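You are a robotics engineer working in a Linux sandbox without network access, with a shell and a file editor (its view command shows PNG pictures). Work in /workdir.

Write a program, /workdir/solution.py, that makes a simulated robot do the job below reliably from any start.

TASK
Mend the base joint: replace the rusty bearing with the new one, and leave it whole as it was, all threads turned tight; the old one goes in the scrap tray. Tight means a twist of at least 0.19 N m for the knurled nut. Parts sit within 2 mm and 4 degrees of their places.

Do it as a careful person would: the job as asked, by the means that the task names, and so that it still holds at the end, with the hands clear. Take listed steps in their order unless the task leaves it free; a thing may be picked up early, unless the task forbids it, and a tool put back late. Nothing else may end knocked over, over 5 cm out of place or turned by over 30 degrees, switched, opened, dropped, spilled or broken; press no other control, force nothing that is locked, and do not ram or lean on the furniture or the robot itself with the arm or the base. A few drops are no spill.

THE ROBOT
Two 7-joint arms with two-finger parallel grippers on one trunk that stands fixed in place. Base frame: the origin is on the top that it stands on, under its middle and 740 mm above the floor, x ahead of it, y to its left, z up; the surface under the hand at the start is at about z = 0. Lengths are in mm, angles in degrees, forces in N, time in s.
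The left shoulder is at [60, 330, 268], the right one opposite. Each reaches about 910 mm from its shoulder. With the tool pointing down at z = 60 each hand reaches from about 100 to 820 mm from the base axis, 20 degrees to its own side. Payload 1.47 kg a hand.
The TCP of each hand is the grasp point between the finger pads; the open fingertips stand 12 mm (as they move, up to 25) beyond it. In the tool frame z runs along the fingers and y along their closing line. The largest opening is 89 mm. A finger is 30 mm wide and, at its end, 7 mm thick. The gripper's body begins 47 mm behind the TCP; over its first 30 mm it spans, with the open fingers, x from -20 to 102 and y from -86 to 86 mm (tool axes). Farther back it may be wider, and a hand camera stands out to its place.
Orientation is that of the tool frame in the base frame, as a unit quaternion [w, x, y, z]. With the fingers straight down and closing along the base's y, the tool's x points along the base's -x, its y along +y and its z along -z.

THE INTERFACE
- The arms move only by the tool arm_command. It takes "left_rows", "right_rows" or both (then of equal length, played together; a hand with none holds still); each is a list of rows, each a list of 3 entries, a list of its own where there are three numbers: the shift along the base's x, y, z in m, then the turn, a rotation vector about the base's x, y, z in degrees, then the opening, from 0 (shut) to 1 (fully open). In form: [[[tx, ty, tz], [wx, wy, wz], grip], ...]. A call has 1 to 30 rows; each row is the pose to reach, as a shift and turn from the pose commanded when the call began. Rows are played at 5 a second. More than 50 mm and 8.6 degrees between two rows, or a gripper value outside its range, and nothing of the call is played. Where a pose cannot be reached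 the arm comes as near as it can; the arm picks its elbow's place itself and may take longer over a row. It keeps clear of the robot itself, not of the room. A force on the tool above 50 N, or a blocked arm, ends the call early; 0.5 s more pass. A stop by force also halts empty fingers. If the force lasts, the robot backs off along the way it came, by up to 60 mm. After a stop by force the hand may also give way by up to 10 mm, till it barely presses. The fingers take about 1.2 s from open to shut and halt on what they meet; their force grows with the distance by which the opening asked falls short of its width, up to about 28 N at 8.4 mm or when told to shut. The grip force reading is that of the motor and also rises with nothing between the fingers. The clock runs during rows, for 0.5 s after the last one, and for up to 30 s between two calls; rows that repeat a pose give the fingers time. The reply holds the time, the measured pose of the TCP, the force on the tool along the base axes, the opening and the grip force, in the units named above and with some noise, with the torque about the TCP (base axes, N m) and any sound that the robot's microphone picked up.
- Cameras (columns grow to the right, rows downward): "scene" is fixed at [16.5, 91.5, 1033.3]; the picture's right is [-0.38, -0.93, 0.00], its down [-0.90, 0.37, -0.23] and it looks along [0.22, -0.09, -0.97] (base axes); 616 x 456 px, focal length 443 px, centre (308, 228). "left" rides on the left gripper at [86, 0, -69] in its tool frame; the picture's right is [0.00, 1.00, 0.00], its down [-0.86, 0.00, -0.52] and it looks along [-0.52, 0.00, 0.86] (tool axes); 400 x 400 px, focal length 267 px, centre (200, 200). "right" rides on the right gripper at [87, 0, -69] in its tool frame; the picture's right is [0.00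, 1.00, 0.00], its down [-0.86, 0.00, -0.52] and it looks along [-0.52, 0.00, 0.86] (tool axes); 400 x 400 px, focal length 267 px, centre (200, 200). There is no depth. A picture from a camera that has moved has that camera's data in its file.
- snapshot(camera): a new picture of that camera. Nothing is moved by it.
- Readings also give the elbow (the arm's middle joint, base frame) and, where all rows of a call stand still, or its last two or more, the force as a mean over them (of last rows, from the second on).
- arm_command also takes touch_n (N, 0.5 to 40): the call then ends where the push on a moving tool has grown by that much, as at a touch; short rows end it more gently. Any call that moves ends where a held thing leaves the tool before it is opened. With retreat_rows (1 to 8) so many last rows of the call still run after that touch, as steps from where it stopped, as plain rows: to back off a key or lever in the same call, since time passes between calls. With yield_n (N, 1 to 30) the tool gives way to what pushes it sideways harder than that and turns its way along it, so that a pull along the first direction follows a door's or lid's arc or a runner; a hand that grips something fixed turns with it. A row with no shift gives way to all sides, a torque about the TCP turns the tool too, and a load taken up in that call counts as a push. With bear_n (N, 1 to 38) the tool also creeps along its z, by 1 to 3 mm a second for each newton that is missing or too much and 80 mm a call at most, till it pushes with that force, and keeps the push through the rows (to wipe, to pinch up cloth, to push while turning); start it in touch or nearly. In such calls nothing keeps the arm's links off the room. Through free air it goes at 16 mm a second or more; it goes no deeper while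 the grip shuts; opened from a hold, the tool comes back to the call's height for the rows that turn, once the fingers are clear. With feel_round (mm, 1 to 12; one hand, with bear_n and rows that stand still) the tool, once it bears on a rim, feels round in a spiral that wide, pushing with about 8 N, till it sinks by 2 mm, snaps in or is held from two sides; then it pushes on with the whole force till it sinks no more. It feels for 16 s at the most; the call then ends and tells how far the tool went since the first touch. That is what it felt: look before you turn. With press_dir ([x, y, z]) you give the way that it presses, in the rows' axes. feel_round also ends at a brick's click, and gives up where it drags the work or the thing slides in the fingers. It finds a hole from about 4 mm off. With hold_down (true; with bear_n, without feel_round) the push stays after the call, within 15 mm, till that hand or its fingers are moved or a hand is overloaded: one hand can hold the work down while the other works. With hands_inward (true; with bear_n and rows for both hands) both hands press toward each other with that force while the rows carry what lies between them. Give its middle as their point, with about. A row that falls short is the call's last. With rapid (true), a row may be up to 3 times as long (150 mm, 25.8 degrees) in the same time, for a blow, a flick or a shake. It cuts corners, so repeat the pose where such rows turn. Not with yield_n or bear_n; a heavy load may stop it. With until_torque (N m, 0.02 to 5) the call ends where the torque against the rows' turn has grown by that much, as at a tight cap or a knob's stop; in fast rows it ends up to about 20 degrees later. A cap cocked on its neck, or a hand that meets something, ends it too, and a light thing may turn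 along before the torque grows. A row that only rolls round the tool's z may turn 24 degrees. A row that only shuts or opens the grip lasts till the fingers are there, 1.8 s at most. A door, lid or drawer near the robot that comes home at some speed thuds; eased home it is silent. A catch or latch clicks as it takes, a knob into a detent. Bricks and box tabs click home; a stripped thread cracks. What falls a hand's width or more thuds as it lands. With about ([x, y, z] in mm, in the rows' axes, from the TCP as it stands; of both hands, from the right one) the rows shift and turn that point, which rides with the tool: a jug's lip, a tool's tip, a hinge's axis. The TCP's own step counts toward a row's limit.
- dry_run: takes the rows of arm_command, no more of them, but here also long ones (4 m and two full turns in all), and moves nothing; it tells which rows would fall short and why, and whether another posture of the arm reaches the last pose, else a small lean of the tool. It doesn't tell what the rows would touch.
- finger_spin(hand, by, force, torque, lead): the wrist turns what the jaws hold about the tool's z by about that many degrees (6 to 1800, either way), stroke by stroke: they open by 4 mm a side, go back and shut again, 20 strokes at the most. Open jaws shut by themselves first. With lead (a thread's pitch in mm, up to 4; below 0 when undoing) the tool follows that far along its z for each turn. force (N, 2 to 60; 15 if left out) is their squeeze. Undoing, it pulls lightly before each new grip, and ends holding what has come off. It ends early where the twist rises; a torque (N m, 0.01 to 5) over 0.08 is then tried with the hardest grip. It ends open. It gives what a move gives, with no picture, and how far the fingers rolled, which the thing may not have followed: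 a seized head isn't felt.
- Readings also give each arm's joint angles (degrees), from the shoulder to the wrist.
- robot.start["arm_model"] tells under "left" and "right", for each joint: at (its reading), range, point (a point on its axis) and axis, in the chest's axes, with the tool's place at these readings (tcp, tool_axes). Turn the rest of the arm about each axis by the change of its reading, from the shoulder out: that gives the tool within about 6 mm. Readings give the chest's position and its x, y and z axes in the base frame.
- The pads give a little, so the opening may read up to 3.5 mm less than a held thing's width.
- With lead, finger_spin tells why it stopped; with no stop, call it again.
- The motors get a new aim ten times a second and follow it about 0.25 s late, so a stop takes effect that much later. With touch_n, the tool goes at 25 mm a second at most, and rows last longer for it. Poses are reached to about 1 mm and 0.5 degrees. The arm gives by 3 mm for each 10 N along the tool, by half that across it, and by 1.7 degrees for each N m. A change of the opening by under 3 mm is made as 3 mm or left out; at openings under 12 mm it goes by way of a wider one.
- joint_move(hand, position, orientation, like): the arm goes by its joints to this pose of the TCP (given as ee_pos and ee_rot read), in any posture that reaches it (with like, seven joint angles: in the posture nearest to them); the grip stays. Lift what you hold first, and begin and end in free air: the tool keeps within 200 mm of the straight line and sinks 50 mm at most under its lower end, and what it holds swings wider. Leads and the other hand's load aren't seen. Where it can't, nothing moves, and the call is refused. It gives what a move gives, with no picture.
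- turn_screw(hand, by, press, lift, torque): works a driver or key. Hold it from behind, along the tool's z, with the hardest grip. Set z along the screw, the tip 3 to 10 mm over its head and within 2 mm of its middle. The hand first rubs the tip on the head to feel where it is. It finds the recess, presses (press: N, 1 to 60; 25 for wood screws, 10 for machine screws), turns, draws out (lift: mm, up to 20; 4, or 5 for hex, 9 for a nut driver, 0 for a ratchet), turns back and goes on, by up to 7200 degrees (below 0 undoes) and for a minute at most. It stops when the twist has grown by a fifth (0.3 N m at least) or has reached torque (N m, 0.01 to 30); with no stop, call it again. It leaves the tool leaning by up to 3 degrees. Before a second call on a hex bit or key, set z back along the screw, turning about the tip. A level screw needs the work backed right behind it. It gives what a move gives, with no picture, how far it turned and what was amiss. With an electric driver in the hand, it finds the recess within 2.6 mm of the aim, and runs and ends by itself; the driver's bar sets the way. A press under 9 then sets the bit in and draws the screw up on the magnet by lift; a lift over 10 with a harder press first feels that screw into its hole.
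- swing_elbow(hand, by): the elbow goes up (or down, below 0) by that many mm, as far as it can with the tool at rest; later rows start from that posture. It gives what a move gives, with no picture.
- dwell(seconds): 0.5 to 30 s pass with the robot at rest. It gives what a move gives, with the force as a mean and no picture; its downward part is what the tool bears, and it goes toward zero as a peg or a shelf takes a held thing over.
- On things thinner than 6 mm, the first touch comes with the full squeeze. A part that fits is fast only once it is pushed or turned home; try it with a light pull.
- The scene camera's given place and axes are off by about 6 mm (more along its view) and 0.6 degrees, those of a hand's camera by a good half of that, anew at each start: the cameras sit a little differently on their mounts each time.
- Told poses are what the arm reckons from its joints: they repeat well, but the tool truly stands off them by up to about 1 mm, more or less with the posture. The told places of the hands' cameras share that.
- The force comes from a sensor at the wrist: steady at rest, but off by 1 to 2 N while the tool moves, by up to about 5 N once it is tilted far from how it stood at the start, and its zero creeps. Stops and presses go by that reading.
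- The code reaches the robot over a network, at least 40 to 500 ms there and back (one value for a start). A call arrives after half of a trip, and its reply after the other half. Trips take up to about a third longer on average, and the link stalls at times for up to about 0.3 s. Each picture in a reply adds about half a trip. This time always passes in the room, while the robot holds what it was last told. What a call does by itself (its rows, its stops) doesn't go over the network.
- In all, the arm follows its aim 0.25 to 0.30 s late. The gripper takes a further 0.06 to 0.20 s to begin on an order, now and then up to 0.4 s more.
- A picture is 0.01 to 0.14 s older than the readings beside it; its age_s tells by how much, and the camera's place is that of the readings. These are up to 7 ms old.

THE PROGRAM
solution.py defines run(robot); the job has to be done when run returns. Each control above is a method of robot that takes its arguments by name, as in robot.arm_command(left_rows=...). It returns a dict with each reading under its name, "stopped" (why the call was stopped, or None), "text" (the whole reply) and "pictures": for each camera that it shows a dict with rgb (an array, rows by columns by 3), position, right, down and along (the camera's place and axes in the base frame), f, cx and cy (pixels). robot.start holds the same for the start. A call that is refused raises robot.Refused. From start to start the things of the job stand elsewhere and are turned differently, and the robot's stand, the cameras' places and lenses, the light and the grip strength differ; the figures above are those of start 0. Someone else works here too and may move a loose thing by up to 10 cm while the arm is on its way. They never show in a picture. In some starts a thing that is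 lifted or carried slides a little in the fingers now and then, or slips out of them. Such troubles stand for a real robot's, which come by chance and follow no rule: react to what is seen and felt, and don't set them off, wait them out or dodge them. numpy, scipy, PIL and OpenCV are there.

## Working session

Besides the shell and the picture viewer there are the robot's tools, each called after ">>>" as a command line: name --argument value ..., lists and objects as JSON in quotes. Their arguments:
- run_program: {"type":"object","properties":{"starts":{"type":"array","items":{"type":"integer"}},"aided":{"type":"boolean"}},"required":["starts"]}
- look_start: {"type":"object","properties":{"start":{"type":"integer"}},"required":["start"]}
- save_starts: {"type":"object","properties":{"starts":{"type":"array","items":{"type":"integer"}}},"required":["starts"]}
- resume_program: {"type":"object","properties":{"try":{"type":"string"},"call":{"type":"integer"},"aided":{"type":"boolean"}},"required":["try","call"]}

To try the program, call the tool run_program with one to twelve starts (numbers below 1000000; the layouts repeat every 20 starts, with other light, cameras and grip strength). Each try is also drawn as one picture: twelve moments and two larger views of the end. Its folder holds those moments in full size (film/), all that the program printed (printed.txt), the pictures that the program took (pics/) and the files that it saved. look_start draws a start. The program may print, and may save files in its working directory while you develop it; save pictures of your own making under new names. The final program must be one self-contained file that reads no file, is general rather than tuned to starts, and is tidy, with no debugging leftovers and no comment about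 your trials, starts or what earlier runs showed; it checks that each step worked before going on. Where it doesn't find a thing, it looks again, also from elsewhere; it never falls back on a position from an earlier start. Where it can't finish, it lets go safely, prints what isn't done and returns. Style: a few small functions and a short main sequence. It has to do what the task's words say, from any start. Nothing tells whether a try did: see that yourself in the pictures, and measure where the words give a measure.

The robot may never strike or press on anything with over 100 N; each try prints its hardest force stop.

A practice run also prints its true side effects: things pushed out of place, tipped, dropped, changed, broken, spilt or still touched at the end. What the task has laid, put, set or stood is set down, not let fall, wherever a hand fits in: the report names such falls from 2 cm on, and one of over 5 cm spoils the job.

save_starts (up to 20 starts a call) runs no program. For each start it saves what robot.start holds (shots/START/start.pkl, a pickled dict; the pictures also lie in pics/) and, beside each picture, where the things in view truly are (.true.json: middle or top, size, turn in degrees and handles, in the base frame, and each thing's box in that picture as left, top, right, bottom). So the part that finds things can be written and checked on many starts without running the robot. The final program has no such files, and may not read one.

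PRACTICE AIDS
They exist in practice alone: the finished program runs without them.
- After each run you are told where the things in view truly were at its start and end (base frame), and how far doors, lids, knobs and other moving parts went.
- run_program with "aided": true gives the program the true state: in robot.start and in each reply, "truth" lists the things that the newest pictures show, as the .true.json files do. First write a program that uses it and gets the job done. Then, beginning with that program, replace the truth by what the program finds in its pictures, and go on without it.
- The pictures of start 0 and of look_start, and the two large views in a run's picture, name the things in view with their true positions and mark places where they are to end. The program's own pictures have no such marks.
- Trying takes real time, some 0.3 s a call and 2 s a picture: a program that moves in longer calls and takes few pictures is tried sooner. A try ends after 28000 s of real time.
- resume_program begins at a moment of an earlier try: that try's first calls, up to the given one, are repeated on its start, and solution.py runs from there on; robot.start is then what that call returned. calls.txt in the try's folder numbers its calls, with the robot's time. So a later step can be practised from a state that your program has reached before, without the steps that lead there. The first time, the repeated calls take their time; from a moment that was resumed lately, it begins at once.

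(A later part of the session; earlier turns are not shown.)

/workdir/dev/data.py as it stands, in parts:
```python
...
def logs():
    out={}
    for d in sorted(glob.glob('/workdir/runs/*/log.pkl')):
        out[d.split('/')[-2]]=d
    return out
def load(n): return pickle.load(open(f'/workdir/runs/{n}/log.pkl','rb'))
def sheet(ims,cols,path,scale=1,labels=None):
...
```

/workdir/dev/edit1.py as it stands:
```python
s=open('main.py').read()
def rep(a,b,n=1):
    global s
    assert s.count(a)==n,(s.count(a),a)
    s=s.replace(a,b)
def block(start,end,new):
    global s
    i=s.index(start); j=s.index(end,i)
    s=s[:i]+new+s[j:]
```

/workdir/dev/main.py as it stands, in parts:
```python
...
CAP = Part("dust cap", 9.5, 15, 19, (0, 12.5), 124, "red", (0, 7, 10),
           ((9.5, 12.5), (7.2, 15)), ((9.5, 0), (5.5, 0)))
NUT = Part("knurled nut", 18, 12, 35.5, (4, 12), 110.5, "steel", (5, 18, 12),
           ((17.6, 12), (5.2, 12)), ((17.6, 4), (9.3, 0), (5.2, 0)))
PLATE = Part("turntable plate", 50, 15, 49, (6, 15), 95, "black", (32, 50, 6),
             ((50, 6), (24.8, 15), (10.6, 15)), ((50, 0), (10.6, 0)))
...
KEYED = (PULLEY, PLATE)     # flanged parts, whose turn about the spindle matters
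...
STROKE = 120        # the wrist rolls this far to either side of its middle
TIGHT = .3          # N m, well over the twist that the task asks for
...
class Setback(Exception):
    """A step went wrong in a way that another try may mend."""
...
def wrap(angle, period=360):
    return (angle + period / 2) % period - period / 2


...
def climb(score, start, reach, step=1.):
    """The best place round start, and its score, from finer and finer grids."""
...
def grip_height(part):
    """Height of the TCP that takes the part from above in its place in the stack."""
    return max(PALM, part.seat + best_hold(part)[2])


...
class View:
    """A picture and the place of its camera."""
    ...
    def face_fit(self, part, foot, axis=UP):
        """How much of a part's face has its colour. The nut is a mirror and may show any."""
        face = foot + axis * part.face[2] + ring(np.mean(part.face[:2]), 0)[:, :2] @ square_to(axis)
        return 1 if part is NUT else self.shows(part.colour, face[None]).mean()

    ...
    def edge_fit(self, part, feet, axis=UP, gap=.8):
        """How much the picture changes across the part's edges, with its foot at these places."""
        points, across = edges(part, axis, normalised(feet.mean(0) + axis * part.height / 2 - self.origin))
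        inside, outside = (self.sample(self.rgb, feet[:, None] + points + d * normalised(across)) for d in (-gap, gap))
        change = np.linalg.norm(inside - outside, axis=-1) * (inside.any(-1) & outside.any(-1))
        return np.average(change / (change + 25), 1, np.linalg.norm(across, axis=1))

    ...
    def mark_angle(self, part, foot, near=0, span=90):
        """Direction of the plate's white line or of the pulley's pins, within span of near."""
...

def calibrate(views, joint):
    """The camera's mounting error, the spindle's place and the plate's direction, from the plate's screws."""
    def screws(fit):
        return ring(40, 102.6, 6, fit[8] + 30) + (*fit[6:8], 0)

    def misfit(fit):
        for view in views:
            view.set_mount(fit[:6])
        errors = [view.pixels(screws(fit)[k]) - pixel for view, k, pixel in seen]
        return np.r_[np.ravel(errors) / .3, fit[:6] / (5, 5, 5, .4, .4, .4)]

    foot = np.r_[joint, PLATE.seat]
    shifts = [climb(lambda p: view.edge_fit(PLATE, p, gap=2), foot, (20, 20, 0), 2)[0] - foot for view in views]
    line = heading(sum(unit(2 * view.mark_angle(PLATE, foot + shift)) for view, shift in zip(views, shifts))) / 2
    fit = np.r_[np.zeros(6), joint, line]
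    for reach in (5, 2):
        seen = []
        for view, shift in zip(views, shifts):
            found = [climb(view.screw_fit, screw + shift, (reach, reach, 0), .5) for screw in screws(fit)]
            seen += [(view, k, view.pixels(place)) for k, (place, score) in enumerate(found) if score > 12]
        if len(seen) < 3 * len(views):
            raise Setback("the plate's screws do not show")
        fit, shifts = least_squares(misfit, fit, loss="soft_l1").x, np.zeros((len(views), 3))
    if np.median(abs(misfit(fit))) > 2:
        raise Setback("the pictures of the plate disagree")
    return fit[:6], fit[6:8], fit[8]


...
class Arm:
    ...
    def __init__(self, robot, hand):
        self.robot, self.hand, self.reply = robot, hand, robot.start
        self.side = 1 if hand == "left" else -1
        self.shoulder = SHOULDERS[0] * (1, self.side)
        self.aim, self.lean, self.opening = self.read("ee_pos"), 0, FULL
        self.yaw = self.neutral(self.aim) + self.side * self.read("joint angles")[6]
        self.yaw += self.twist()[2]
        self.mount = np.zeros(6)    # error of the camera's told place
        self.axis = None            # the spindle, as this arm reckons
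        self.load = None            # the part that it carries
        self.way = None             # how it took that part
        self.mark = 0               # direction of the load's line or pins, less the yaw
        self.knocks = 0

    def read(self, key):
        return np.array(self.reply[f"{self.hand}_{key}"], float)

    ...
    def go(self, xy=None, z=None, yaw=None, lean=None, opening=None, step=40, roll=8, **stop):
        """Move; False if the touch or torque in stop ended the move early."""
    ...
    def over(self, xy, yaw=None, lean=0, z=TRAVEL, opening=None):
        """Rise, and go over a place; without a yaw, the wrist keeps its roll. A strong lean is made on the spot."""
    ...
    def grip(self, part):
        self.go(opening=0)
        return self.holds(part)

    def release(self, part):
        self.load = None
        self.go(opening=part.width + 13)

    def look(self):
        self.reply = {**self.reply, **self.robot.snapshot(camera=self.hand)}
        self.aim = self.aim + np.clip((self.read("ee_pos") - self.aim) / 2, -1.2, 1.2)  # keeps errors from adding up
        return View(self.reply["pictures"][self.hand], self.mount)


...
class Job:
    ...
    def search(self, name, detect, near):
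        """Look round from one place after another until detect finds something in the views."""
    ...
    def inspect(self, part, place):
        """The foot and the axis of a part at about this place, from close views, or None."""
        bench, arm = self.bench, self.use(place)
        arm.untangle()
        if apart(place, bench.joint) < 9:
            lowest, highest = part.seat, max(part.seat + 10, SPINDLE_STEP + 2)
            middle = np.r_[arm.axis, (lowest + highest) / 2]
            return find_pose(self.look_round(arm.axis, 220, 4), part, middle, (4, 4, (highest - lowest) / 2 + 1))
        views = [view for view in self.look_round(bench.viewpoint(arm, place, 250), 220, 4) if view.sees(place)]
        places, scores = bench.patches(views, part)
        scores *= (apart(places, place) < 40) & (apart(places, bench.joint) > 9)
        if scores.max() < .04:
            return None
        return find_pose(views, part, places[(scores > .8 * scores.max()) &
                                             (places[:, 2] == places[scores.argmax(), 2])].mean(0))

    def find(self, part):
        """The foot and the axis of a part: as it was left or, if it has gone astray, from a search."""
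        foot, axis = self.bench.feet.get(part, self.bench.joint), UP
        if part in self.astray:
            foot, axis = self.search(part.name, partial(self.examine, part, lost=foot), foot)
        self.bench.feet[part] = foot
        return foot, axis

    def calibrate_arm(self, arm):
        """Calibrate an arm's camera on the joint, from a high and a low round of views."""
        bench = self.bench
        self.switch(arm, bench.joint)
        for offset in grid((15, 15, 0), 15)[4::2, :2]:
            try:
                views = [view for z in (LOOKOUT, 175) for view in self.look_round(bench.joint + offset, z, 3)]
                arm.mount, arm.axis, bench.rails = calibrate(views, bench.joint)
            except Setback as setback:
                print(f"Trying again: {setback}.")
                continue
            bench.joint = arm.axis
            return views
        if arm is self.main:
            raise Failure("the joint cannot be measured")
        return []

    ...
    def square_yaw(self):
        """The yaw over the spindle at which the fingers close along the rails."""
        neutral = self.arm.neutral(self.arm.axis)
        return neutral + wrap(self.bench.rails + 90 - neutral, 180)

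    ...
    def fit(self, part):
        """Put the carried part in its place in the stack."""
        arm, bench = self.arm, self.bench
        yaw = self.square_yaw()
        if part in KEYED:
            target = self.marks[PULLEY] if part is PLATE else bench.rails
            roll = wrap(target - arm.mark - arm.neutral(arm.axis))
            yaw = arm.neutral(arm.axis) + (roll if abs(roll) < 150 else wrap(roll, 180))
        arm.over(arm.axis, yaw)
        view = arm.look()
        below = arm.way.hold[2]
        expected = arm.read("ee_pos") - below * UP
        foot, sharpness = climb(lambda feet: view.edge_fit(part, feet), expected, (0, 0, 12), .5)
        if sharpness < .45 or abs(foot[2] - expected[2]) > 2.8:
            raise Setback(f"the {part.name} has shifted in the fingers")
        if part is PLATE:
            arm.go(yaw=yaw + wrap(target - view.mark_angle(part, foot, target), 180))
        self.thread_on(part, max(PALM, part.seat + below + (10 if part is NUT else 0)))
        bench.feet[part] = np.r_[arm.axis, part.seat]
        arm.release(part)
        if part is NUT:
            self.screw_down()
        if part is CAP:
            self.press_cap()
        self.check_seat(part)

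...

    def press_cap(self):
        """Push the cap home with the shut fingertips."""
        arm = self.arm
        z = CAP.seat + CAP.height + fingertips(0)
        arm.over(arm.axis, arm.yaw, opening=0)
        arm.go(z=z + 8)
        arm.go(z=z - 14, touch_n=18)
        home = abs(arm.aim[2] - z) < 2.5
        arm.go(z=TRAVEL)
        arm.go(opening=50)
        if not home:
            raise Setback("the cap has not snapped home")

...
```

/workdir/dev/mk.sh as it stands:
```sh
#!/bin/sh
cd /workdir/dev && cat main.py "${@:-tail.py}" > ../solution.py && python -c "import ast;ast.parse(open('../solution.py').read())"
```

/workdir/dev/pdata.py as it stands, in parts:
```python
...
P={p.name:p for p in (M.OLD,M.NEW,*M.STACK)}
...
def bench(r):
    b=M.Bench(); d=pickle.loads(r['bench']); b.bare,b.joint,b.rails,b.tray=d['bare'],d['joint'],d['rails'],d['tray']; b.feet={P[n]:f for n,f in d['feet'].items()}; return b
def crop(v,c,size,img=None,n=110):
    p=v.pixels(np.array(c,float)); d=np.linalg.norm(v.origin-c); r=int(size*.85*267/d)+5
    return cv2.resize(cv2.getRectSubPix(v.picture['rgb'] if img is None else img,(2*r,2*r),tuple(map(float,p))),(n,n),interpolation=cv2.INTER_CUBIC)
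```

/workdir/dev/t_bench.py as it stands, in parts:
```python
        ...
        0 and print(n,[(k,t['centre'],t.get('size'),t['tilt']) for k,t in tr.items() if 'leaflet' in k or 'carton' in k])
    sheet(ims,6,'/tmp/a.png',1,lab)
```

```bash
cd /workdir; sed -n 296,335p runs/029_start37/out.txt | cut -c1-230; grep -n "feel_round\|bear" runs/029_start37/calls.txt | cut -c1-200 | head
```

```text
   go 592 l pick_up 6 -> True pos [469.  378.8  80.5] d [-0.3  0.4] yaw 0 lean 0 F [-0.4  0.3  0.3] T 0.00 open 54.0  
   look#53 pick_up:knurled nut at [469.  378.8  80.5] [470.0, 379.0, 6.0] yaw -131.0 tilt 0
   go 597 l pick_up 5 -> True pos [468.4 378.9  26.2] d [-0.2 -0.4] yaw -0 lean 0 F [-0.4  0.4  0.3] T -0.01 open 54.0  
   go 598 l grip/pick_up  -> True pos [468.4 379.1  26.3] d [-0.2 -0.2] yaw -0 lean 0 F [0.1 0.4 0.4] T 0.00 open 34.8  
   go 600 l lift/pick_up 15 -> True pos [468.6 379.8  46.4] d [0.  0.5] yaw -0 lean 0 F [-0.2  0.1 -0.3] T 0.00 open 34.8  
   look#54 fit:knurled nut at [346.5 190.9 185.6] [348.0, 190.0, 166.0] yaw 178.0 tilt 1
   go 606 l thread_on/thread/fit 4 -> True pos [346.7 190.9 159.5] d [ 0.2 -0.2] yaw -19 lean 0 F [-0.3  0.5  0. ] T 0.00 open 34.8  
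   go 609 l thread_on/thread/fit 4 -> False pos [346.3 191.6 154.3] d [-0.2  0.5] yaw -19 lean 0 F [-1.   0.6  0.5] T 0.00 open 34.8  
   feel -> [345.5 191.8 144.7] [-0.3 -0.2 -0. ] ['the left tool went since the first touch: [-0.2, 0.2, -0.8]']
   threaded knurled nut x 1.4 y 0.2 hold [ 0.2 -0.  26.3] z -2.0 F [-2.7 -0.4 13.5]
   go 631 l screw_down/fit  -> True pos [343.4 192.1 137.2] d [-3.3  1.2] yaw -20 lean 0 F [-0.4  0.   0.5] T -0.01 open 48.8  
   go 633 l screw_down/fit  -> True pos [344.2 192.1 137.4] d [-2.5  1.2] yaw 120 lean 0 F [-0.1  0.2  0.5] T -0.01 open 48.8  
   go 635 l grip/screw_down/fit  -> True pos [346.1 192.3 138. ] d [-0.6  1.4] yaw 120 lean 0 F [5.  2.4 0.1] T 0.00 open 35.6  
   go 638 l screw_down/fit  -> True pos [345.5 190.1 137.2] d [-1.2 -0.8] yaw -120 lean 0 F [ 2.2 -4.6  1.6] T 0.02 open 35.6  
   go 640 l release/screw_down/fit  -> True pos [345.5 190.1 137.1] d [-1.2 -0.8] yaw -120 lean 0 F [-0.3  0.4  0.5] T -0.01 open 48.4  
   go 643 l screw_down/fit  -> True pos [344.5 192.5 136.5] d [-2.2  1.6] yaw 120 lean 0 F [-0.4  0.4  0.5] T -0.01 open 48.4  
   go 644 l grip/screw_down/fit  -> True pos [346.1 192.5 137. ] d [-0.6  1.6] yaw 120 lean 0 F [4.7 0.8 0.6] T 0.01 open 35.6  
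   go 648 l screw_down/fit  -> True pos [345.2 190.  136.3] d [-1.5 -0.9] yaw -120 lean 0 F [ 2.4 -4.   1.7] T 0.01 open 35.6  
   go 649 l release/screw_down/fit  -> True pos [345.2 189.9 136.3] d [-1.5 -1. ] yaw -120 lean 0 F [0.  0.4 0.5] T 0.00 open 48.4  
   go 652 l screw_down/fit  -> True pos [343.6 192.1 135.5] d [-3.1  1.2] yaw 120 lean 0 F [-0.3  0.2  0.4] T 0.00 open 48.4  
   go 654 l grip/screw_down/fit  -> True pos [346.3 191.6 136.4] d [-0.4  0.7] yaw 120 lean 0 F [6.3 0.9 0.4] T 0.01 open 35.6  
   go 657 l screw_down/fit  -> True pos [345.9 190.5 135.5] d [-0.8 -0.4] yaw -120 lean 0 F [ 2.2 -4.2  1.5] T 0.01 open 35.2  
   go 659 l release/screw_down/fit  -> True pos [345.9 190.5 135.5] d [-0.8 -0.4] yaw -120 lean 0 F [-0.4  0.3  0.5] T -0.01 open 48.4  
   go 662 l screw_down/fit  -> True pos [344.2 192.4 134.7] d [-2.5  1.5] yaw 120 lean 0 F [-0.4  0.3  0.4] T -0.01 open 48.4  
   go 663 l grip/screw_down/fit  -> True pos [346.1 192.4 135.2] d [-0.6  1.5] yaw 120 lean 0 F [3.5 1.1 0.5] T 0.01 open 35.2  
   go 667 l screw_down/fit  -> True pos [345.6 190.3 134.7] d [-1.1 -0.6] yaw -120 lean 0 F [ 1.5 -4.1  1.5] T 0.09 open 35.2  
   go 668 l release/screw_down/fit  -> True pos [345.6 190.2 134.7] d [-1.1 -0.7] yaw -120 lean 0 F [-0.4  0.1  0.4] T 0.00 open 48.0  
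   go 671 l screw_down/fit  -> True pos [344.7 191.7 134. ] d [-2.   0.8] yaw 120 lean 0 F [-0.1  0.1  0.3] T 0.00 open 48.0  
   go 673 l grip/screw_down/fit  -> True pos [346.4 192.3 135. ] d [-0.3  1.4] yaw 120 lean 0 F [3.  3.1 2.7] T 0.02 open 35.2  
   go 676 l screw_down/fit  -> True pos [346.1 190.3 134.8] d [-0.6 -0.6] yaw -120 lean 0 F [ 0.8 -3.6  4.4] T 0.13 open 34.8  
   go 678 l release/screw_down/fit  -> True pos [346.1 190.3 134.8] d [-0.6 -0.6] yaw -120 lean 0 F [-0.3  0.3  0.6] T 0.00 open 48.8  
   go 681 l screw_down/fit  -> True pos [343.6 192.5 132.9] d [-3.1  1.6] yaw 120 lean 0 F [-0.4  0.3  1.4] T -0.01 open 48.8  
   go 682 l grip/screw_down/fit  -> True pos [346.3 192.1 135.1] d [-0.4  1.2] yaw 120 lean 0 F [1.6 2.2 4.8] T 0.02 open 34.8  
   go 687 l screw_down/fit  -> False pos [345.6 190.1 134.8] d [0. 0.] yaw -107 lean 0 F [-0.1 -0.2  0.8] T 0.03 open 34.8  
   go 688 l release/screw_down/fit  -> True pos [345.6 190.1 134.7] d [0. 0.] yaw -107 lean 0 F [-0.3  0.4  0.7] T -0.01 open 48.8  
Trying again: the nut does not run down its thread.
clear_hand [] t=688.1
find ['knurled nut'] t=688.1
search ['knurled nut', '', array([346.7, 190.9, 110.5])] t=688.1
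   look#55 look_round/search/find:knurled nut at [360.3 190.  300.1] [347.0, 191.0, 120.0] yaw -177.0 tilt 0
```

```bash
cd /workdir; grep -h "feel ->" runs/029_*/out.txt runs/028_*/out.txt | cut -c1-250; cat dev/data.py | head -40; cat dev/pdata.py
```

```text
   feel -> [308.8  80.2  83.1] [-0.2 -0.3  0.1] ['the left tool went since the first touch: [-1.3, 0.7, -48.9]', 'd from two sides; the commanded pose is now the measured one']
   feel -> [308.7  80.4  93.1] [-0.  -0.2 -0. ] ['the left tool went since the first touch: [-1.1, 0.8, -41.5]', 'd from two sides; the commanded pose is now the measured one']
   feel -> [309.3  80.4  92. ] [-0.  -0.1  0. ] ['the left tool went since the first touch: [-1.0, 0.9, -41.6]', 'd from two sides; the commanded pose is now the measured one']
   feel -> [309.4  79.8  92.6] [0.1 0.  0. ] ['the left tool went since the first touch: [-0.9, 0.1, -0.1]', 'd from two sides; the commanded pose is now the measured one']
   feel -> [309.1  80.2 110.6] [-0.2 -0.1  0.1] ['the left tool went since the first touch: [-1.1, 0.2, 0.0]', 'd from two sides; the commanded pose is now the measured one']
   feel -> [308.5  80.1 144.7] [-0. -0. -0.] ['the left tool went since the first touch: [-0.2, 0.0, -0.7]', 'd from two sides; the commanded pose is now the measured one']
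   feel -> [308.5  80.  150.2] [ 0.  -0.1  0.1] ['the left tool went since the first touch: [-0.9, 0.9, -3.8]', 'heard: snap', 'd from two sides; the commanded pose is now the measured one']
   feel -> [345.8 190.8 127.9] [-0.2 -0.2  0. ] ['the left tool went since the first touch: [-1.4, -0.2, 0.0]', 'd from two sides; the commanded pose is now the measured one']
   feel -> [346.6 190.7 150. ] [-0.  -0.1 -0. ] ['the left tool went since the first touch: [-0.4, 0.4, -0.9]', 'heard: snap', 'd from two sides; the commanded pose is now the measured one']
   feel -> [346.3 190.6  92. ] [ 0.1 -0.   0. ] ['the left tool went since the first touch: [-0.8, 0.0, -0.2]', 'd from two sides; the commanded pose is now the measured one']
   feel -> [346.  190.9 110.4] [-0.2 -0.2  0. ] ['the left tool went since the first touch: [-1.1, -0.1, 0.0]', 'd from two sides; the commanded pose is now the measured one']
   feel -> [346.  190.6 125.7] [ 0.2 -0.1 -0. ] ['the left tool went since the first touch: [-0.9, -0.4, 0.0]', 'd from two sides; the commanded pose is now the measured one']
   feel -> [346.2 191.4 145.7] [-0.1  0.1  0. ] ['the left tool went since the first touch: [-0.6, 0.4, -8.4]', 'd from two sides; the commanded pose is now the measured one']
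   feel -> [346.4 191.1 150.3] [0.  0.1 0. ] ['the left tool went since the first touch: [-0.7, 0.3, -1.0]', 'heard: snap', 'd from two sides; the commanded pose is now the measured one']
   feel -> [258.1  29.6  83. ] [-0.1  0.1 -0. ] ['the left tool went since the first touch: [-1.6, 1.1, -48.4]', 'd from two sides; the commanded pose is now the measured one']
   feel -> [258.9  29.2  92.1] [-0.3 -0.2  0.1] ['the left tool went since the first touch: [-1.2, 0.4, -41.4]', 'd from two sides; the commanded pose is now the measured one']
   feel -> [258.4  30.7 110.7] [-0.3 -0.1  0. ] ['the left tool went since the first touch: [-1.5, 1.7, -32.0]', 'd from two sides; the commanded pose is now the measured one']
   feel -> [257.9  29.6 145.7] [-0.1 -0.3  0. ] ['the left tool went since the first touch: [-2.7, 0.7, -10.0]', 'd from two sides; the commanded pose is now the measured one']
   feel -> [257.8  29.3 151.3] [0.2 0.  0. ] ['the left tool went since the first touch: [-1.4, -0.2, 0.1]', 'd from two sides; the commanded pose is now the measured one']
   feel -> [346.4 190.5  92.7] [-0.  -0.1  0. ] ['the left tool went since the first touch: [-2.0, 0.6, -42.4]', 'd from two sides; the commanded pose is now the measured one']
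   feel -> [346.3 190.5  91.2] [ 0.1 -0.   0. ] ['the left tool went since the first touch: [-1.0, -0.1, 0.0]', 'd from two sides; the commanded pose is now the measured one']
   feel -> [346.4 190.9 111.1] [ 0.  -0.3 -0. ] ['the left tool went since the first touch: [-0.8, 0.7, -30.7]', 'd from two sides; the commanded pose is now the measured one']
   feel -> [345.6 190.9 125.4] [0.  0.1 0. ] ['the left tool went since the first touch: [-1.2, -0.3, 0.0]', 'd from two sides; the commanded pose is now the measured one']
   feel -> [345.5 191.8 144.7] [-0.3 -0.2 -0. ] ['the left tool went since the first touch: [-0.2, 0.2, -0.8]']
   feel -> [346.1 191.4 150.1] [-0.3  0.1 -0.1] ['the left tool went since the first touch: [-1.2, 0.8, -4.1]', 'heard: snap', 'd from two sides; the commanded pose is now the measured one']
   feel -> [210.3  80.1  83.1] [-0.2  0.  -0.1] ['the left tool went since the first touch: [-0.2, 1.3, -49.0]', 'd from two sides; the commanded pose is now the measured one']
   feel -> [209.6  79.7  91.8] [ 0.1 -0.   0.1] ['the left tool went since the first touch: [-1.0, 1.1, -41.8]', 'd from two sides; the commanded pose is now the measured one']
   feel -> [209.6  80.  110.4] [0.1 0.1 0.1] ['the left tool went since the first touch: [-0.9, 1.1, -31.4]', 'd from two sides; the commanded pose is now the measured one']
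   feel -> [209.1  79.8 145.2] [0.1 0.2 0. ] ['the left tool went since the first touch: [-1.3, 0.9, -9.1]', 'd from two sides; the commanded pose is now the measured one']
   feel -> [209.1  79.6 150.1] [-0.2  0.2 -0. ] ['the left tool went since the first touch: [-1.3, 0.5, -4.1]', 'heard: snap', 'd from two sides; the commanded pose is now the measured one']
import pickle,glob,os,numpy as np,cv2
def logs():
    out={}
    for d in sorted(glob.glob('/workdir/runs/*/log.pkl')):
        out[d.split('/')[-2]]=d
    return out
def load(n): return pickle.load(open(f'/workdir/runs/{n}/log.pkl','rb'))
def sheet(ims,cols,path,scale=1,labels=None):
    ims=[np.ascontiguousarray(i if i.ndim==3 else np.dstack([i]*3)).astype(np.uint8) for i in ims]
    if scale!=1: ims=[cv2.resize(i,None,fx=scale,fy=scale,interpolation=cv2.INTER_AREA if scale<1 else cv2.INTER_CUBIC) for i in ims]
    h=max(i.shape[0] for i in ims); w=max(i.shape[1] for i in ims)
    rows=-(-len(ims)//cols); S=np.zeros((rows*h,cols*w,3),np.uint8)
    for k,i in enumerate(ims):
        i=i.copy()
        if labels: cv2.putText(i,str(labels[k]),(3,12),0,.4,(0,0,0),3); cv2.putText(i,str(labels[k]),(3,12),0,.4,(255,255,0),1)
        S[k//cols*h:k//cols*h+i.shape[0],k%cols*w:k%cols*w+i.shape[1]]=i
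    cv2.imwrite(path,S[...,::-1])
import pickle,glob,numpy as np,cv2
import main as M
from data import sheet,load
P={p.name:p for p in (M.OLD,M.NEW,*M.STACK)}
def samples(pat='*'):
    for f in sorted(glob.glob(f'/workdir/runs/{pat}/poses.pkl')):
        for k,r in enumerate(pickle.load(open(f,'rb'))):
            r['id']=f.split('/')[-2].replace('_start','/')[1:]+f'#{k}'; yield r
def views(r,sl=slice(None)): return [M.View(v['pic'],v['mount']) for v in r['views'][sl]]
def bench(r):
    b=M.Bench(); d=pickle.loads(r['bench']); b.bare,b.joint,b.rails,b.tray=d['bare'],d['joint'],d['rails'],d['tray']; b.feet={P[n]:f for n,f in d['feet'].items()}; return b
def crop(v,c,size,img=None,n=110):
    p=v.pixels(np.array(c,float)); d=np.linalg.norm(v.origin-c); r=int(size*.85*267/d)+5
    return cv2.resize(cv2.getRectSubPix(v.picture['rgb'] if img is None else img,(2*r,2*r),tuple(map(float,p))),(n,n),interpolation=cv2.INTER_CUBIC)
```

```bash
cd /workdir/dev; cat > t_seat.py <<'E'
import sys,glob,numpy as np,main as M
from data import *
from pdata import crop,P
ims=[];lab=[];R={}
for n in sorted(logs()):
    if n<'026': continue
    for k,r in enumerate(load(n)):
        if not r['tag'].startswith('check_seat'): continue
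        part=P[r['tag'].split(':')[1]]; v=M.View(r['pic'],r['mount'])
        t=[t for t in r['truth'] or [] if t['name']==part.name]
        foot,sh=M.climb(lambda f:v.edge_fit(part,f),np.r_[r['axis'],part.seat+4],(0,0,6),.5)
        ff=v.face_fit(part,foot)
        f2,s2=M.climb(lambda f:v.edge_fit(part,f),np.r_[r['axis'],part.seat+4],(1.6,1.6,6),.8)
        R.setdefault(part.name,[]).append((sh,ff,foot[2]-part.seat,s2,f2[2]-part.seat, t[0]['centre'][2] if t else np.nan))
        if sh<.48 or ff<.45 or foot[2]>part.seat+2.5:
            print(n,k,part.name,f"{sh:.2f} {ff:.2f} {foot[2]-part.seat:.1f} | {s2:.2f} {np.round(f2-np.r_[r['axis'],part.seat],1)}",t and t[0]['centre'])
            ims.append(crop(v,np.r_[r['axis'],part.seat+10],50,n=200)); lab.append(f"{n[-7:]}#{k}")
np.set_printoptions(precision=2,suppress=True,linewidth=200)
for n,a in R.items():
    a=np.array(a); print(n,len(a),np.nanmin(a,0),np.nanmedian(a,0),np.nanmax(a,0))
sheet(ims,5,'/tmp/a.png',labels=lab)
E
python t_seat.py
```

```text
029_start20 38 brass spacer 0.51 0.23 9.2 | 0.67 [-0.4  1.8 -1.8] [310.0, 80.0, 71.0]
029_start20 48 brass spacer 0.53 0.23 9.4 | 0.66 [0.4 2.  0.3] [310.0, 80.0, 71.0]
029_start33 70 new bearing 0.73 0.76 2.9 | 0.74 [0.  0.2 2.7] [346.0, 191.0, 59.0]
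029_start33 94 dust cap 0.61 1.00 2.6 | 0.61 [ 0.7 -0.6  3.8] [346.0, 191.0, 132.0]
029_start36 74 knurled nut 0.46 1.00 1.8 | 0.57 [-0.6  1.5  1.5] [260.0, 30.0, 117.0]
029_start37 33 new bearing 0.60 0.77 2.9 | 0.77 [-0.9 -1.2  1.9] [347.0, 191.0, 59.0]
029_start37 36 brass spacer 0.56 0.25 8.6 | 0.69 [-1.3 -1.6  1.6] [346.0, 191.0, 71.0]
029_start38 35 new bearing 0.57 0.75 3.1 | 0.71 [-0.3  1.6  1. ] [209.0, 80.0, 59.0]
029_start38 50 toothed pulley 0.46 0.92 0.1 | 0.60 [0.9 2.1 2.1] [210.0, 80.0, 88.0]
029_start38 56 knurled nut 0.46 1.00 1.4 | 0.58 [2.1 1.6 3.3] [210.0, 80.0, 117.0]
new bearing 27 [ 0.57  0.75 -1.44  0.66 -0.27 59.  ] [ 0.71  0.79  0.56  0.73  1.87 59.  ] [ 0.76  0.79  3.06  0.77  4.   59.  ]
brass spacer 30 [ 0.51  0.23 -2.28  0.56 -2.67 71.  ] [ 0.63  0.64 -0.31  0.66  1.07 71.  ] [ 0.7   0.7   9.39  0.71  5.42 71.  ]
toothed pulley 27 [ 0.46  0.92 -1.56  0.56  0.   88.  ] [ 0.6   0.96 -0.11  0.61  0.62 88.  ] [ 0.66  0.97  1.72  0.66  2.13 88.  ]
turntable plate 27 [  0.54   0.67  -1.22   0.67  -0.36 103.  ] [  0.72   0.76  -0.17   0.74   0.8  103.  ] [  0.76   0.85   1.33   0.79   1.69 103.  ]
knurled nut 23 [  0.46   1.    -0.67   0.53   0.53 117.  ] [  0.57   1.     1.33   0.6    3.2  117.  ] [  0.65   1.     2.44   0.69   5.16 117.  ]
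dust cap 23 [  0.49   1.    -0.28   0.54  -0.18 132.  ] [  0.59   1.     0.89   0.6    1.87 132.  ] [  0.65   1.     2.61   0.65   3.82 132.  ]
```

```bash
cd /workdir/dev; cat > t_seat.py <<'E'
import sys,glob,numpy as np,main as M
from data import *
from pdata import crop,P
ims=[];lab=[];R={};A=[]
for n in sorted(logs()):
    if n<'026': continue
    L=load(n); first={}
    for k,r in enumerate(L):
        if r['axis'] is not None and r['tag'].split(':')[0].find('calibrate')<0: first.setdefault(r['hand'],r['axis'])
    import re
    line=[l for l in open(f'/workdir/runs/{n}/out.txt') if l.startswith("   [('left'")]
    if not line: continue
    ax=re.findall(r"\('(\w+)', array\([^)]*\), array\(\[([^\]]*)\]\)",line[0]); first={h:np.array(eval(a)) for h,a in ax}
    for k,r in enumerate(L):
        if not r['tag'].startswith('check_seat'): continue
        part=P[r['tag'].split(':')[1]]; v=M.View(r['pic'],r['mount']); axis=first[r['hand']]
        t=[t for t in r['truth'] or [] if t['name']==part.name]
        foot,sh=M.climb(lambda f:v.edge_fit(part,f),np.r_[axis,part.seat+4],(0,0,6),.5)
        ff=v.face_fit(part,foot)
        R.setdefault(part.name,[]).append((sh,ff,foot[2]-part.seat, t[0]['centre'][2] if t else np.nan))
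        if sh<.48 or ff<.45 or foot[2]>part.seat+2.5:
            print(n,k,part.name,f"{sh:.2f} {ff:.2f} {foot[2]-part.seat:.1f}",t and t[0]['centre'])
        if part is M.NUT:
            t=[t for t in r['truth'] or [] if t['name']==M.PLATE.name]
            pf=np.r_[axis,M.PLATE.seat]; rails=float(re.search(r"\)\)\] (\S+)",line[0]).group(1))
            A.append((M.wrap(v.mark_angle(M.PLATE,pf,rails,40)-rails,180),M.wrap(t[0]['yaw']-rails,90) if t else np.nan))
np.set_printoptions(precision=2,suppress=True,linewidth=200)
for n,a in R.items():
    a=np.array(a); print(n,len(a),np.nanmin(a,0),np.nanmedian(a,0),np.nanmax(a,0))
print(np.array(A).T)
E
python t_seat.py
```

```text
new bearing 27 [ 0.65  0.75 -1.11 59.  ] [ 0.72  0.79  0.56 59.  ] [ 0.77  0.79  2.06 59.  ]
brass spacer 30 [ 0.56  0.62 -2.28 71.  ] [ 0.65  0.65 -0.72 71.  ] [ 0.7   0.7   1.89 71.  ]
toothed pulley 27 [ 0.53  0.96 -1.56 88.  ] [ 0.6   0.96 -0.28 88.  ] [ 0.66  0.96  1.72 88.  ]
turntable plate 27 [  0.62   0.68  -1.44 103.  ] [  0.72   0.76  -0.22 103.  ] [  0.78   0.86   0.39 103.  ]
knurled nut 23 [  0.5    1.    -0.67 117.  ] [  0.58   1.     1.39 117.  ] [  0.65   1.     2.44 117.  ]
dust cap 23 [  0.53   1.     0.11 132.  ] [  0.59   1.     0.83 132.  ] [  0.65   1.     1.67 132.  ]
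[[-0.21  0.16 -0.48  0.53 -0.3   0.33 -0.14  0.2  -0.62  0.59 -0.63  0.44  0.55  0.25  0.28  0.11 -1.26 -0.38  0.07  0.18  0.   15.42 -0.15]
 [ 0.03 -0.23 -0.93  0.32  0.28  0.36  0.46 -0.31 -1.09  0.92 -0.78 -0.05  1.16 -0.16 -0.21 -0.37 -1.14  0.23  0.29 -0.15  0.17 15.04  0.19]]
```

```bash
cd /workdir/dev; cp main.py main_v4.py; cat > e.py <<'E'
exec(open('edit1.py').read())
rep('''        self.axis = None            # the spindle, as this arm reckons
''','''        self.sighted = None         # the spindle, as its camera sees it
        self.axis = None            # the spindle, as its fingers feel it
''')
rep('''                arm.mount, arm.axis, bench.rails = calibrate(views, bench.joint)
''','''                arm.mount, arm.sighted, bench.rails = calibrate(views, bench.joint)
''')
rep('''            bench.joint = arm.axis
            return views''','''            bench.joint = arm.axis = arm.sighted
            return views''')
rep('''            middle = np.r_[arm.axis, (lowest + highest) / 2]''','''            middle = np.r_[arm.sighted, (lowest + highest) / 2]''')
rep('''        self.go(opening=part.width + 13)
''','''        self.go(opening=part.width + 13)
        self.aim = self.read("ee_pos")
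''')
block('''        bench.feet[part] = np.r_[arm.axis, part.seat]
        arm.release(part)''','''    def press_cap(self):''','''        bench.feet[part], z = np.r_[arm.axis, part.seat], arm.aim[2]
        arm.release(part)
        if part is NUT:
            self.screw_down(z)
        if part is CAP:
            self.press_cap()
        self.check_seat(part)
        if part in KEYED:
            self.square_up(part)

    def overlook(self):
        """A view of the stack from above."""
        self.arm.over(self.arm.axis, self.square_yaw())
        return self.arm.look()

    def check_seat(self, part):
        view = self.overlook()
        foot, sharpness = climb(partial(view.edge_fit, part), np.r_[self.arm.sighted, part.seat + 4], (0, 0, 6), .5)
        if sharpness < .43 or view.face_fit(part, foot) < .4 or foot[2] > part.seat + 3.5:
            raise Setback(f"the {part.name} does not sit in its place")

    def square_up(self, part, tolerance=1.5):
        """See that the pulley or the plate is square to the rails; gives the number of turns that this took."""
        arm, rails = self.arm, self.bench.rails
        for turns in range(4):
            self.marks[part] = self.overlook().mark_angle(part, np.r_[arm.sighted, part.seat], rails, 90)
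            if abs(self.marks[part] - rails) < tolerance + turns / 3:
                return turns
            arm.go(z=grip_height(part), opening=part.width + 16, touch_n=6)
            arm.grip(part)
            arm.go(yaw=arm.yaw + rails - self.marks[part], roll=4, until_torque=1)
            arm.release(part)
        raise Setback(f"the {part.name} does not stay square to the rails")

    def screw_down(self, z):
        """Run the nut down its thread from where it was let go, and leave it tight on a plate that is square."""
        arm = self.arm
        neutral = arm.neutral(arm.axis)
        arm.go(arm.axis, z)
        for stroke in range(14):
            arm.go(arm.axis, z, neutral + STROKE, roll=23)
            if not arm.grip(NUT):
                raise Setback("the nut is not on the spindle")
            z = max(z - 1, grip_height(NUT))
            running = arm.go(z=z - 1, yaw=neutral - STROKE, roll=20 if stroke < 8 else 8, until_torque=.15)
            arm.release(NUT)
            if not running:
                break
        if running or stroke < 6:
            raise Setback("the nut does not run down its thread")
        for _ in range(3):
            self.tighten()
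            if not self.square_up(PLATE, 2.5):
                return
        raise Setback("the plate turns along with the nut")

    def tighten(self):
        """Turn the nut on in small steps till the wrist feels enough twist."""
        arm = self.arm
        neutral = arm.neutral(arm.axis)
        arm.go(arm.axis, yaw=neutral + STROKE, roll=23)
        arm.go(z=grip_height(NUT), touch_n=6)
        zero, twist = arm.read("torque")[2], 0
        arm.grip(NUT)
        while twist < TIGHT and arm.yaw > neutral - STROKE:
            arm.go(yaw=arm.yaw - 4)
            twist = max(twist, arm.read("torque")[2] - zero)
        arm.release(NUT)
        if twist < .23:
            raise Setback("the nut does not get tight")

''')
open('main.py','w').write(s)
E
python e.py; cat inject.py; sed -n 355,405p ../runs/029_start20/out.txt | cut -c1-150 | tail -22
```

```text
_budget = {"knurled nut": 3}; _rng = None
def INJECT(arm, who, name, a, k):
    global _rng
    if _rng is None: _rng = np.random.default_rng(int(abs(arm.robot.start["pictures"]["scene"]["rgb"].sum())))
    if arm.load and arm.holds(arm.load) and _budget.get(name, 1) > 0 and arm.aim[2] > 100 and _rng.random() < (.3 if "nut" in name else .07):
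        _budget[name] = _budget.get(name, 1) - 1
        shift = np.r_[_rng.uniform(-.03, .03, 2), 0] * (arm.aim[2] > 170); turn = np.r_[_rng.uniform(-6, 6, 2), 0] * (arm.aim[2] > 170)
        w = arm.load.width / FULL
        print("INJECT", name, who, arm.aim, shift * 1000)
        arm.command([[shift.tolist(), turn.tolist(), 0], [shift.tolist(), turn.tolist(), min(1, w + .15)]])
        arm.command([[(-shift).tolist(), (-turn).tolist(), min(1, w + .15)], [(-shift).tolist(), (-turn).tolist(), 0]])
        raise Setback("injected drop of " + name)
   go 766 l release/screw_down/fit  -> True pos [310.1  80.  136.4] d [0.2 0.2] yaw -120 lean 0 F [ 0.7  0.5 -0.1] T 0.01 open 49.2  
   go 769 l screw_down/fit  -> True pos [309.9  80.  137.2] d [-0.   0.2] yaw 120 lean 0 F [ 0.7  0.4 -0.1] T 0.00 open 49.2  
   go 771 l grip/screw_down/fit  -> True pos [309.8  79.9 137.3] d [-0.1  0.1] yaw 120 lean 0 F [0.4 0.5 0. ] T -0.03 open 35.3  
   go 775 l screw_down/fit  -> True pos [310.2  80.2 136.5] d [0.3 0.4] yaw -120 lean 0 F [ 0.8  0.3 -0.2] T -0.03 open 35.3  
   go 776 l release/screw_down/fit  -> True pos [310.2  80.2 135.3] d [0.3 0.4] yaw -120 lean 0 F [ 0.7  0.6 -0.1] T 0.01 open 48.8  
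   go 779 l screw_down/fit  -> True pos [310.   79.5 136.6] d [ 0.1 -0.3] yaw 120 lean 0 F [ 0.6  0.4 -0.4] T 0.00 open 49.2  
   go 781 l grip/screw_down/fit  -> True pos [310.   79.7 136.5] d [ 0.1 -0.1] yaw 120 lean 0 F [ 0.5  0.4 -0.1] T 0.00 open 35.3  
   go 788 l screw_down/fit  -> False pos [310.   80.3 135.8] d [0.1 0. ] yaw -101 lean 0 F [ 0.8  0.  -0.3] T -0.18 open 34.6  
   go 789 l release/screw_down/fit  -> True pos [310.   80.4 135.7] d [0.1 0.1] yaw -101 lean 0 F [ 0.6  0.4 -0.2] T 0.00 open 48.8  
   go 790 l screw_down/fit  -> True pos [310.   80.3 135.7] d [0.1 0.5] yaw -101 lean 0 F [ 0.6  0.3 -0.2] T 0.00 open 48.8  
   go 793 l screw_down/fit  -> True pos [310.2  79.9 136.7] d [0.3 0.1] yaw 120 lean 0 F [ 0.9  0.4 -0.3] T -0.01 open 48.8  
   go 795 l grip/screw_down/fit  -> True pos [310.3  79.9 136.5] d [0.4 0.1] yaw 120 lean 0 F [ 1.8  0.3 -0.1] T 0.00 open 36.0  
   go 796 l screw_down/fit  -> True pos [310.3  79.9 136.5] d [0.4 0.1] yaw 116 lean 0 F [ 0.8  0.2 -0.1] T 0.22 open 36.0  
   go 796 l screw_down/fit  -> True pos [310.3  79.9 136.5] d [0.4 0.1] yaw 112 lean 0 F [ 0.5 -0.1 -0.3] T 0.27 open 36.0  
   go 798 l screw_down/fit  -> True pos [310.3  80.  136.2] d [0.4 0.2] yaw 108 lean 0 F [ 1.3  0.6 -0.3] T 0.24 open 35.6  
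   go 798 l screw_down/fit  -> True pos [310.1  80.2 135.8] d [0.2 0.4] yaw 104 lean 0 F [ 1.1  0.4 -0.3] T 0.16 open 35.6  
   go 799 l screw_down/fit  -> True pos [310.1  80.2 135.6] d [0.2 0.4] yaw 100 lean 0 F [ 0.6  0.1 -0.3] T 0.08 open 35.3  
   go 801 l screw_down/fit  -> True pos [310.2  80.4 135.6] d [0.3 0.6] yaw 96 lean 0 F [ 3.9  1.1 -0.2] T 0.27 open 34.6  
   go 802 l screw_down/fit  -> True pos [310.1  80.3 135.6] d [0.2 0.5] yaw 92 lean 0 F [ 3.2  1.1 -0.3] T 0.35 open 34.6  
   go 804 l release/screw_down/fit  -> True pos [309.7  79.7 136.3] d [-0.2 -0.1] yaw 92 lean 0 F [ 0.8  0.3 -0.4] T 0.01 open 48.8  
   look#67 check_seat/fit:knurled nut at [310.1  80.1 185.2] [310.0, 80.0, 117.0] yaw -57.0 tilt 0
move ['dust cap', array([310. ,  81.5]), 'fit'] t=807.2
```

```bash
cd /workdir/dev; cat > t_sq.py <<'E'
import sys,glob,re,numpy as np,main as M
from data import *
from pdata import crop,P
A={}
for n in sorted(logs()):
    if n<'020': continue
    L=load(n)
    line=[l for l in open(f'/workdir/runs/{n}/out.txt') if l.startswith("   [('left'")]
    if not line: continue
    ax=re.findall(r"\('(\w+)', array\([^)]*\), array\(\[([^\]]*)\]\)",line[0]); first={h:np.array(eval(a)) for h,a in ax}
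    m=re.search(r"\)\] (\S+)",line[0]); rails=float(m.group(1))
    for k,r in enumerate(L):
        if not r['tag'].startswith('check_seat'): continue
        part=P[r['tag'].split(':')[1]]
        if part not in (M.NUT,M.PLATE,M.PULLEY): continue
        v=M.View(r['pic'],r['mount']); axis=first[r['hand']]; q=M.PLATE if part is M.NUT else part
        t=[t for t in r['truth'] or [] if t['name']==q.name]
        pf=np.r_[axis,q.seat]
        a=[M.wrap(v.mark_angle(q,pf,rails,s)-rails,180) for s in (40,90)]
        tr=M.wrap(t[0]['yaw']-rails,90) if t else np.nan
        A.setdefault(part.name,[]).append((a[0]-tr,a[1]-tr))
        if abs(a[1]-tr)>1.3: print(n,k,part.name,a,tr)
np.set_printoptions(precision=2,suppress=True,linewidth=200)
for n,a in A.items(): a=np.array(a); print(n,len(a),np.nanmean(a,0),np.nanstd(a,0),np.nanmax(abs(a),0))
E
python t_sq.py
cat > inj_turn.py <<'E'
_t0 = Job.tighten; _done = []
def _tighten(self):
    _t0(self)
    if not _done:
        _done.append(1); arm = self.arm
        by = [12, -15, 50][int(abs(arm.robot.start["pictures"]["scene"]["rgb"].sum())) % 3]
        arm.over(arm.axis, self.square_yaw(), opening=65); arm.go(z=grip_height(PLATE), touch_n=6); arm.grip(PLATE)
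        arm.go(yaw=arm.yaw + by, roll=4, until_torque=1); print("INJECT turn", by, arm.read("torque")); arm.release(PLATE)
Job.tighten = _tighten
E
./mk.sh inj_turn.py tail.py
```

```text
028_start18 67 toothed pulley [np.float64(5.469176051280016), np.float64(5.469176593669459)] 0.8597345834441938
toothed pulley 39 [0.28 0.28] [0.86 0.86] [4.61 4.61]
turntable plate 39 [-0.03 -0.03] [0.38 0.38] [0.66 0.66]
knurled nut 34 [-0.04 -0.04] [0.43 0.43] [0.75 0.75]
```

>>> run_program --starts '[37,20,1,4]' --aided true

```text
start 37: the program ran to its end; ended at 758 s after 414 calls; force stops 0; side effects: none; picture: runs/030_start37/film.png
truly, at the start (base frame, mm): new bearing middle [380.0, 383.0, 7.0], turned -30.0 degrees; toothed pulley middle [347.0, 191.0, 88.0], turned -135.0 degrees; turntable plate middle [347.0, 191.0, 103.0], turned -135.0 degrees; knurled nut middle [347.0, 191.0, 117.0], turned -135.0 degrees; dust cap middle [347.0, 191.0, 132.0], turned -135.0 degrees; base joint leaflet middle [583.0, 77.0, 133.0], turned -143.0 degrees; scrap tray middle [178.0, 8.0, 11.0], turned -149.0 degrees
truly, at the end (base frame, mm): turntable plate middle [346.0, 191.0, 103.0], turned -135.0 degrees; knurled nut middle [347.0, 191.0, 117.0], turned -179.0 degrees; dust cap middle [347.0, 191.0, 132.0], turned 180.0 degrees; rusty bearing middle [176.0, 10.0, 11.0], turned -160.0 degrees; joint scrap top [178.0, 7.0, 4.0], turned -149.0 degrees
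The joint is mended.

start 20: the program ran to its end; ended at 948 s after 538 calls; force stops 0; side effects: none; picture: runs/030_start20/film.png
truly, at the start (base frame, mm): new bearing middle [170.0, 210.0, 7.0], turned 60.0 degrees; turntable plate middle [310.0, 80.0, 103.0], turned -90.0 degrees; knurled nut middle [310.0, 80.0, 117.0], turned -90.0 degrees; dust cap middle [310.0, 80.0, 132.0], turned -90.0 degrees; joint scrap top [407.0, -160.0, 4.0], turned -86.0 degrees; base joint leaflet middle [591.0, 15.0, 133.0], turned -84.0 degrees; scrap tray middle [407.0, -160.0, 11.0], turned -86.0 degrees
truly, at the end (base frame, mm): toothed pulley middle [310.0, 80.0, 88.0], turned -89.0 degrees; turntable plate middle [310.0, 80.0, 103.0], turned -90.0 degrees; knurled nut middle [310.0, 80.0, 117.0], turned -23.0 degrees; dust cap middle [310.0, 80.0, 132.0], turned -30.0 degrees; rusty bearing middle [406.0, -161.0, 11.0], turned 56.0 degrees; joint scrap top [407.0, -160.0, 4.0], turned -86.0 degrees
Trying again: the nut does not run down its thread.
The joint is mended.

start 1: the program ran to its end; ended at 2027 s after 1294 calls; force stops 0; side effects: joint cap on the floor; picture: runs/030_start1/film.png
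truly, at the start (base frame, mm): new bearing middle [589.0, 353.0, 7.0], turned -49.0 degrees; turntable plate middle [347.0, 120.0, 103.0], turned -135.0 degrees; knurled nut middle [347.0, 120.0, 117.0], turned -135.0 degrees; dust cap middle [347.0, 120.0, 132.0], turned -135.0 degrees; joint scrap top [134.0, -47.0, 4.0], turned -134.0 degrees; base joint leaflet middle [566.0, 0.0, 133.0], turned -146.0 degrees
truly, at the end (base frame, mm): turntable plate middle [347.0, 120.0, 103.0], turned -135.0 degrees; knurled nut middle [347.0, 120.0, 117.0], turned 125.0 degrees; rusty bearing middle [133.0, -42.0, 11.0], turned -154.0 degrees; joint scrap top [133.0, -45.0, 4.0], turned -134.0 degrees
the held thing left the tool; the
Trying again: the fingers missed the dust cap.
Trying again: the dust cap has been moved.
Trying again: the dust cap has been moved.
Trying again: the fingers missed the dust cap.
Trying again: the fingers missed the dust cap.
Trying again: the dust cap has been moved.
Trying again: the fingers missed the dust cap.
Trying again: the fingers missed the dust cap.
Trying again: the dust cap has been moved.
Trying again: the fingers missed the dust cap.
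Trying again: the dust cap has been moved.
The joint is not mended: the dust cap could not be put in its place.

start 4: the program ran to its end; ended at 1062 s after 566 calls; force stops 0; side effects: none; picture: runs/030_start4/film.png
truly, at the start (base frame, mm): new bearing middle [164.0, 242.0, 7.0], turned 0.0 degrees; turntable plate middle [210.0, 80.0, 103.0], turned -90.0 degrees; knurled nut middle [210.0, 80.0, 117.0], turned -90.0 degrees; dust cap middle [210.0, 80.0, 132.0], turned -90.0 degrees; joint scrap top [273.0, -209.0, 4.0], turned -66.0 degrees; base joint leaflet middle [489.0, 26.0, 133.0], turned -95.0 degrees; scrap tray middle [273.0, -209.0, 11.0], turned -66.0 degrees
truly, at the end (base frame, mm): toothed pulley middle [210.0, 80.0, 88.0], turned -92.0 degrees; turntable plate middle [210.0, 80.0, 103.0], turned -90.0 degrees; knurled nut middle [210.0, 80.0, 117.0], turned 176.0 degrees; dust cap middle [210.0, 80.0, 132.0], turned -14.0 degrees; rusty bearing middle [271.0, -209.0, 11.0], turned -30.0 degrees; joint scrap top [274.0, -209.0, 4.0], turned -66.0 degrees
Trying again: the left arm did not get there (stopped in row 1 (left hand): the held thing left the tool; the
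Trying again: the nut does not run down its thread.
The joint is mended.
```

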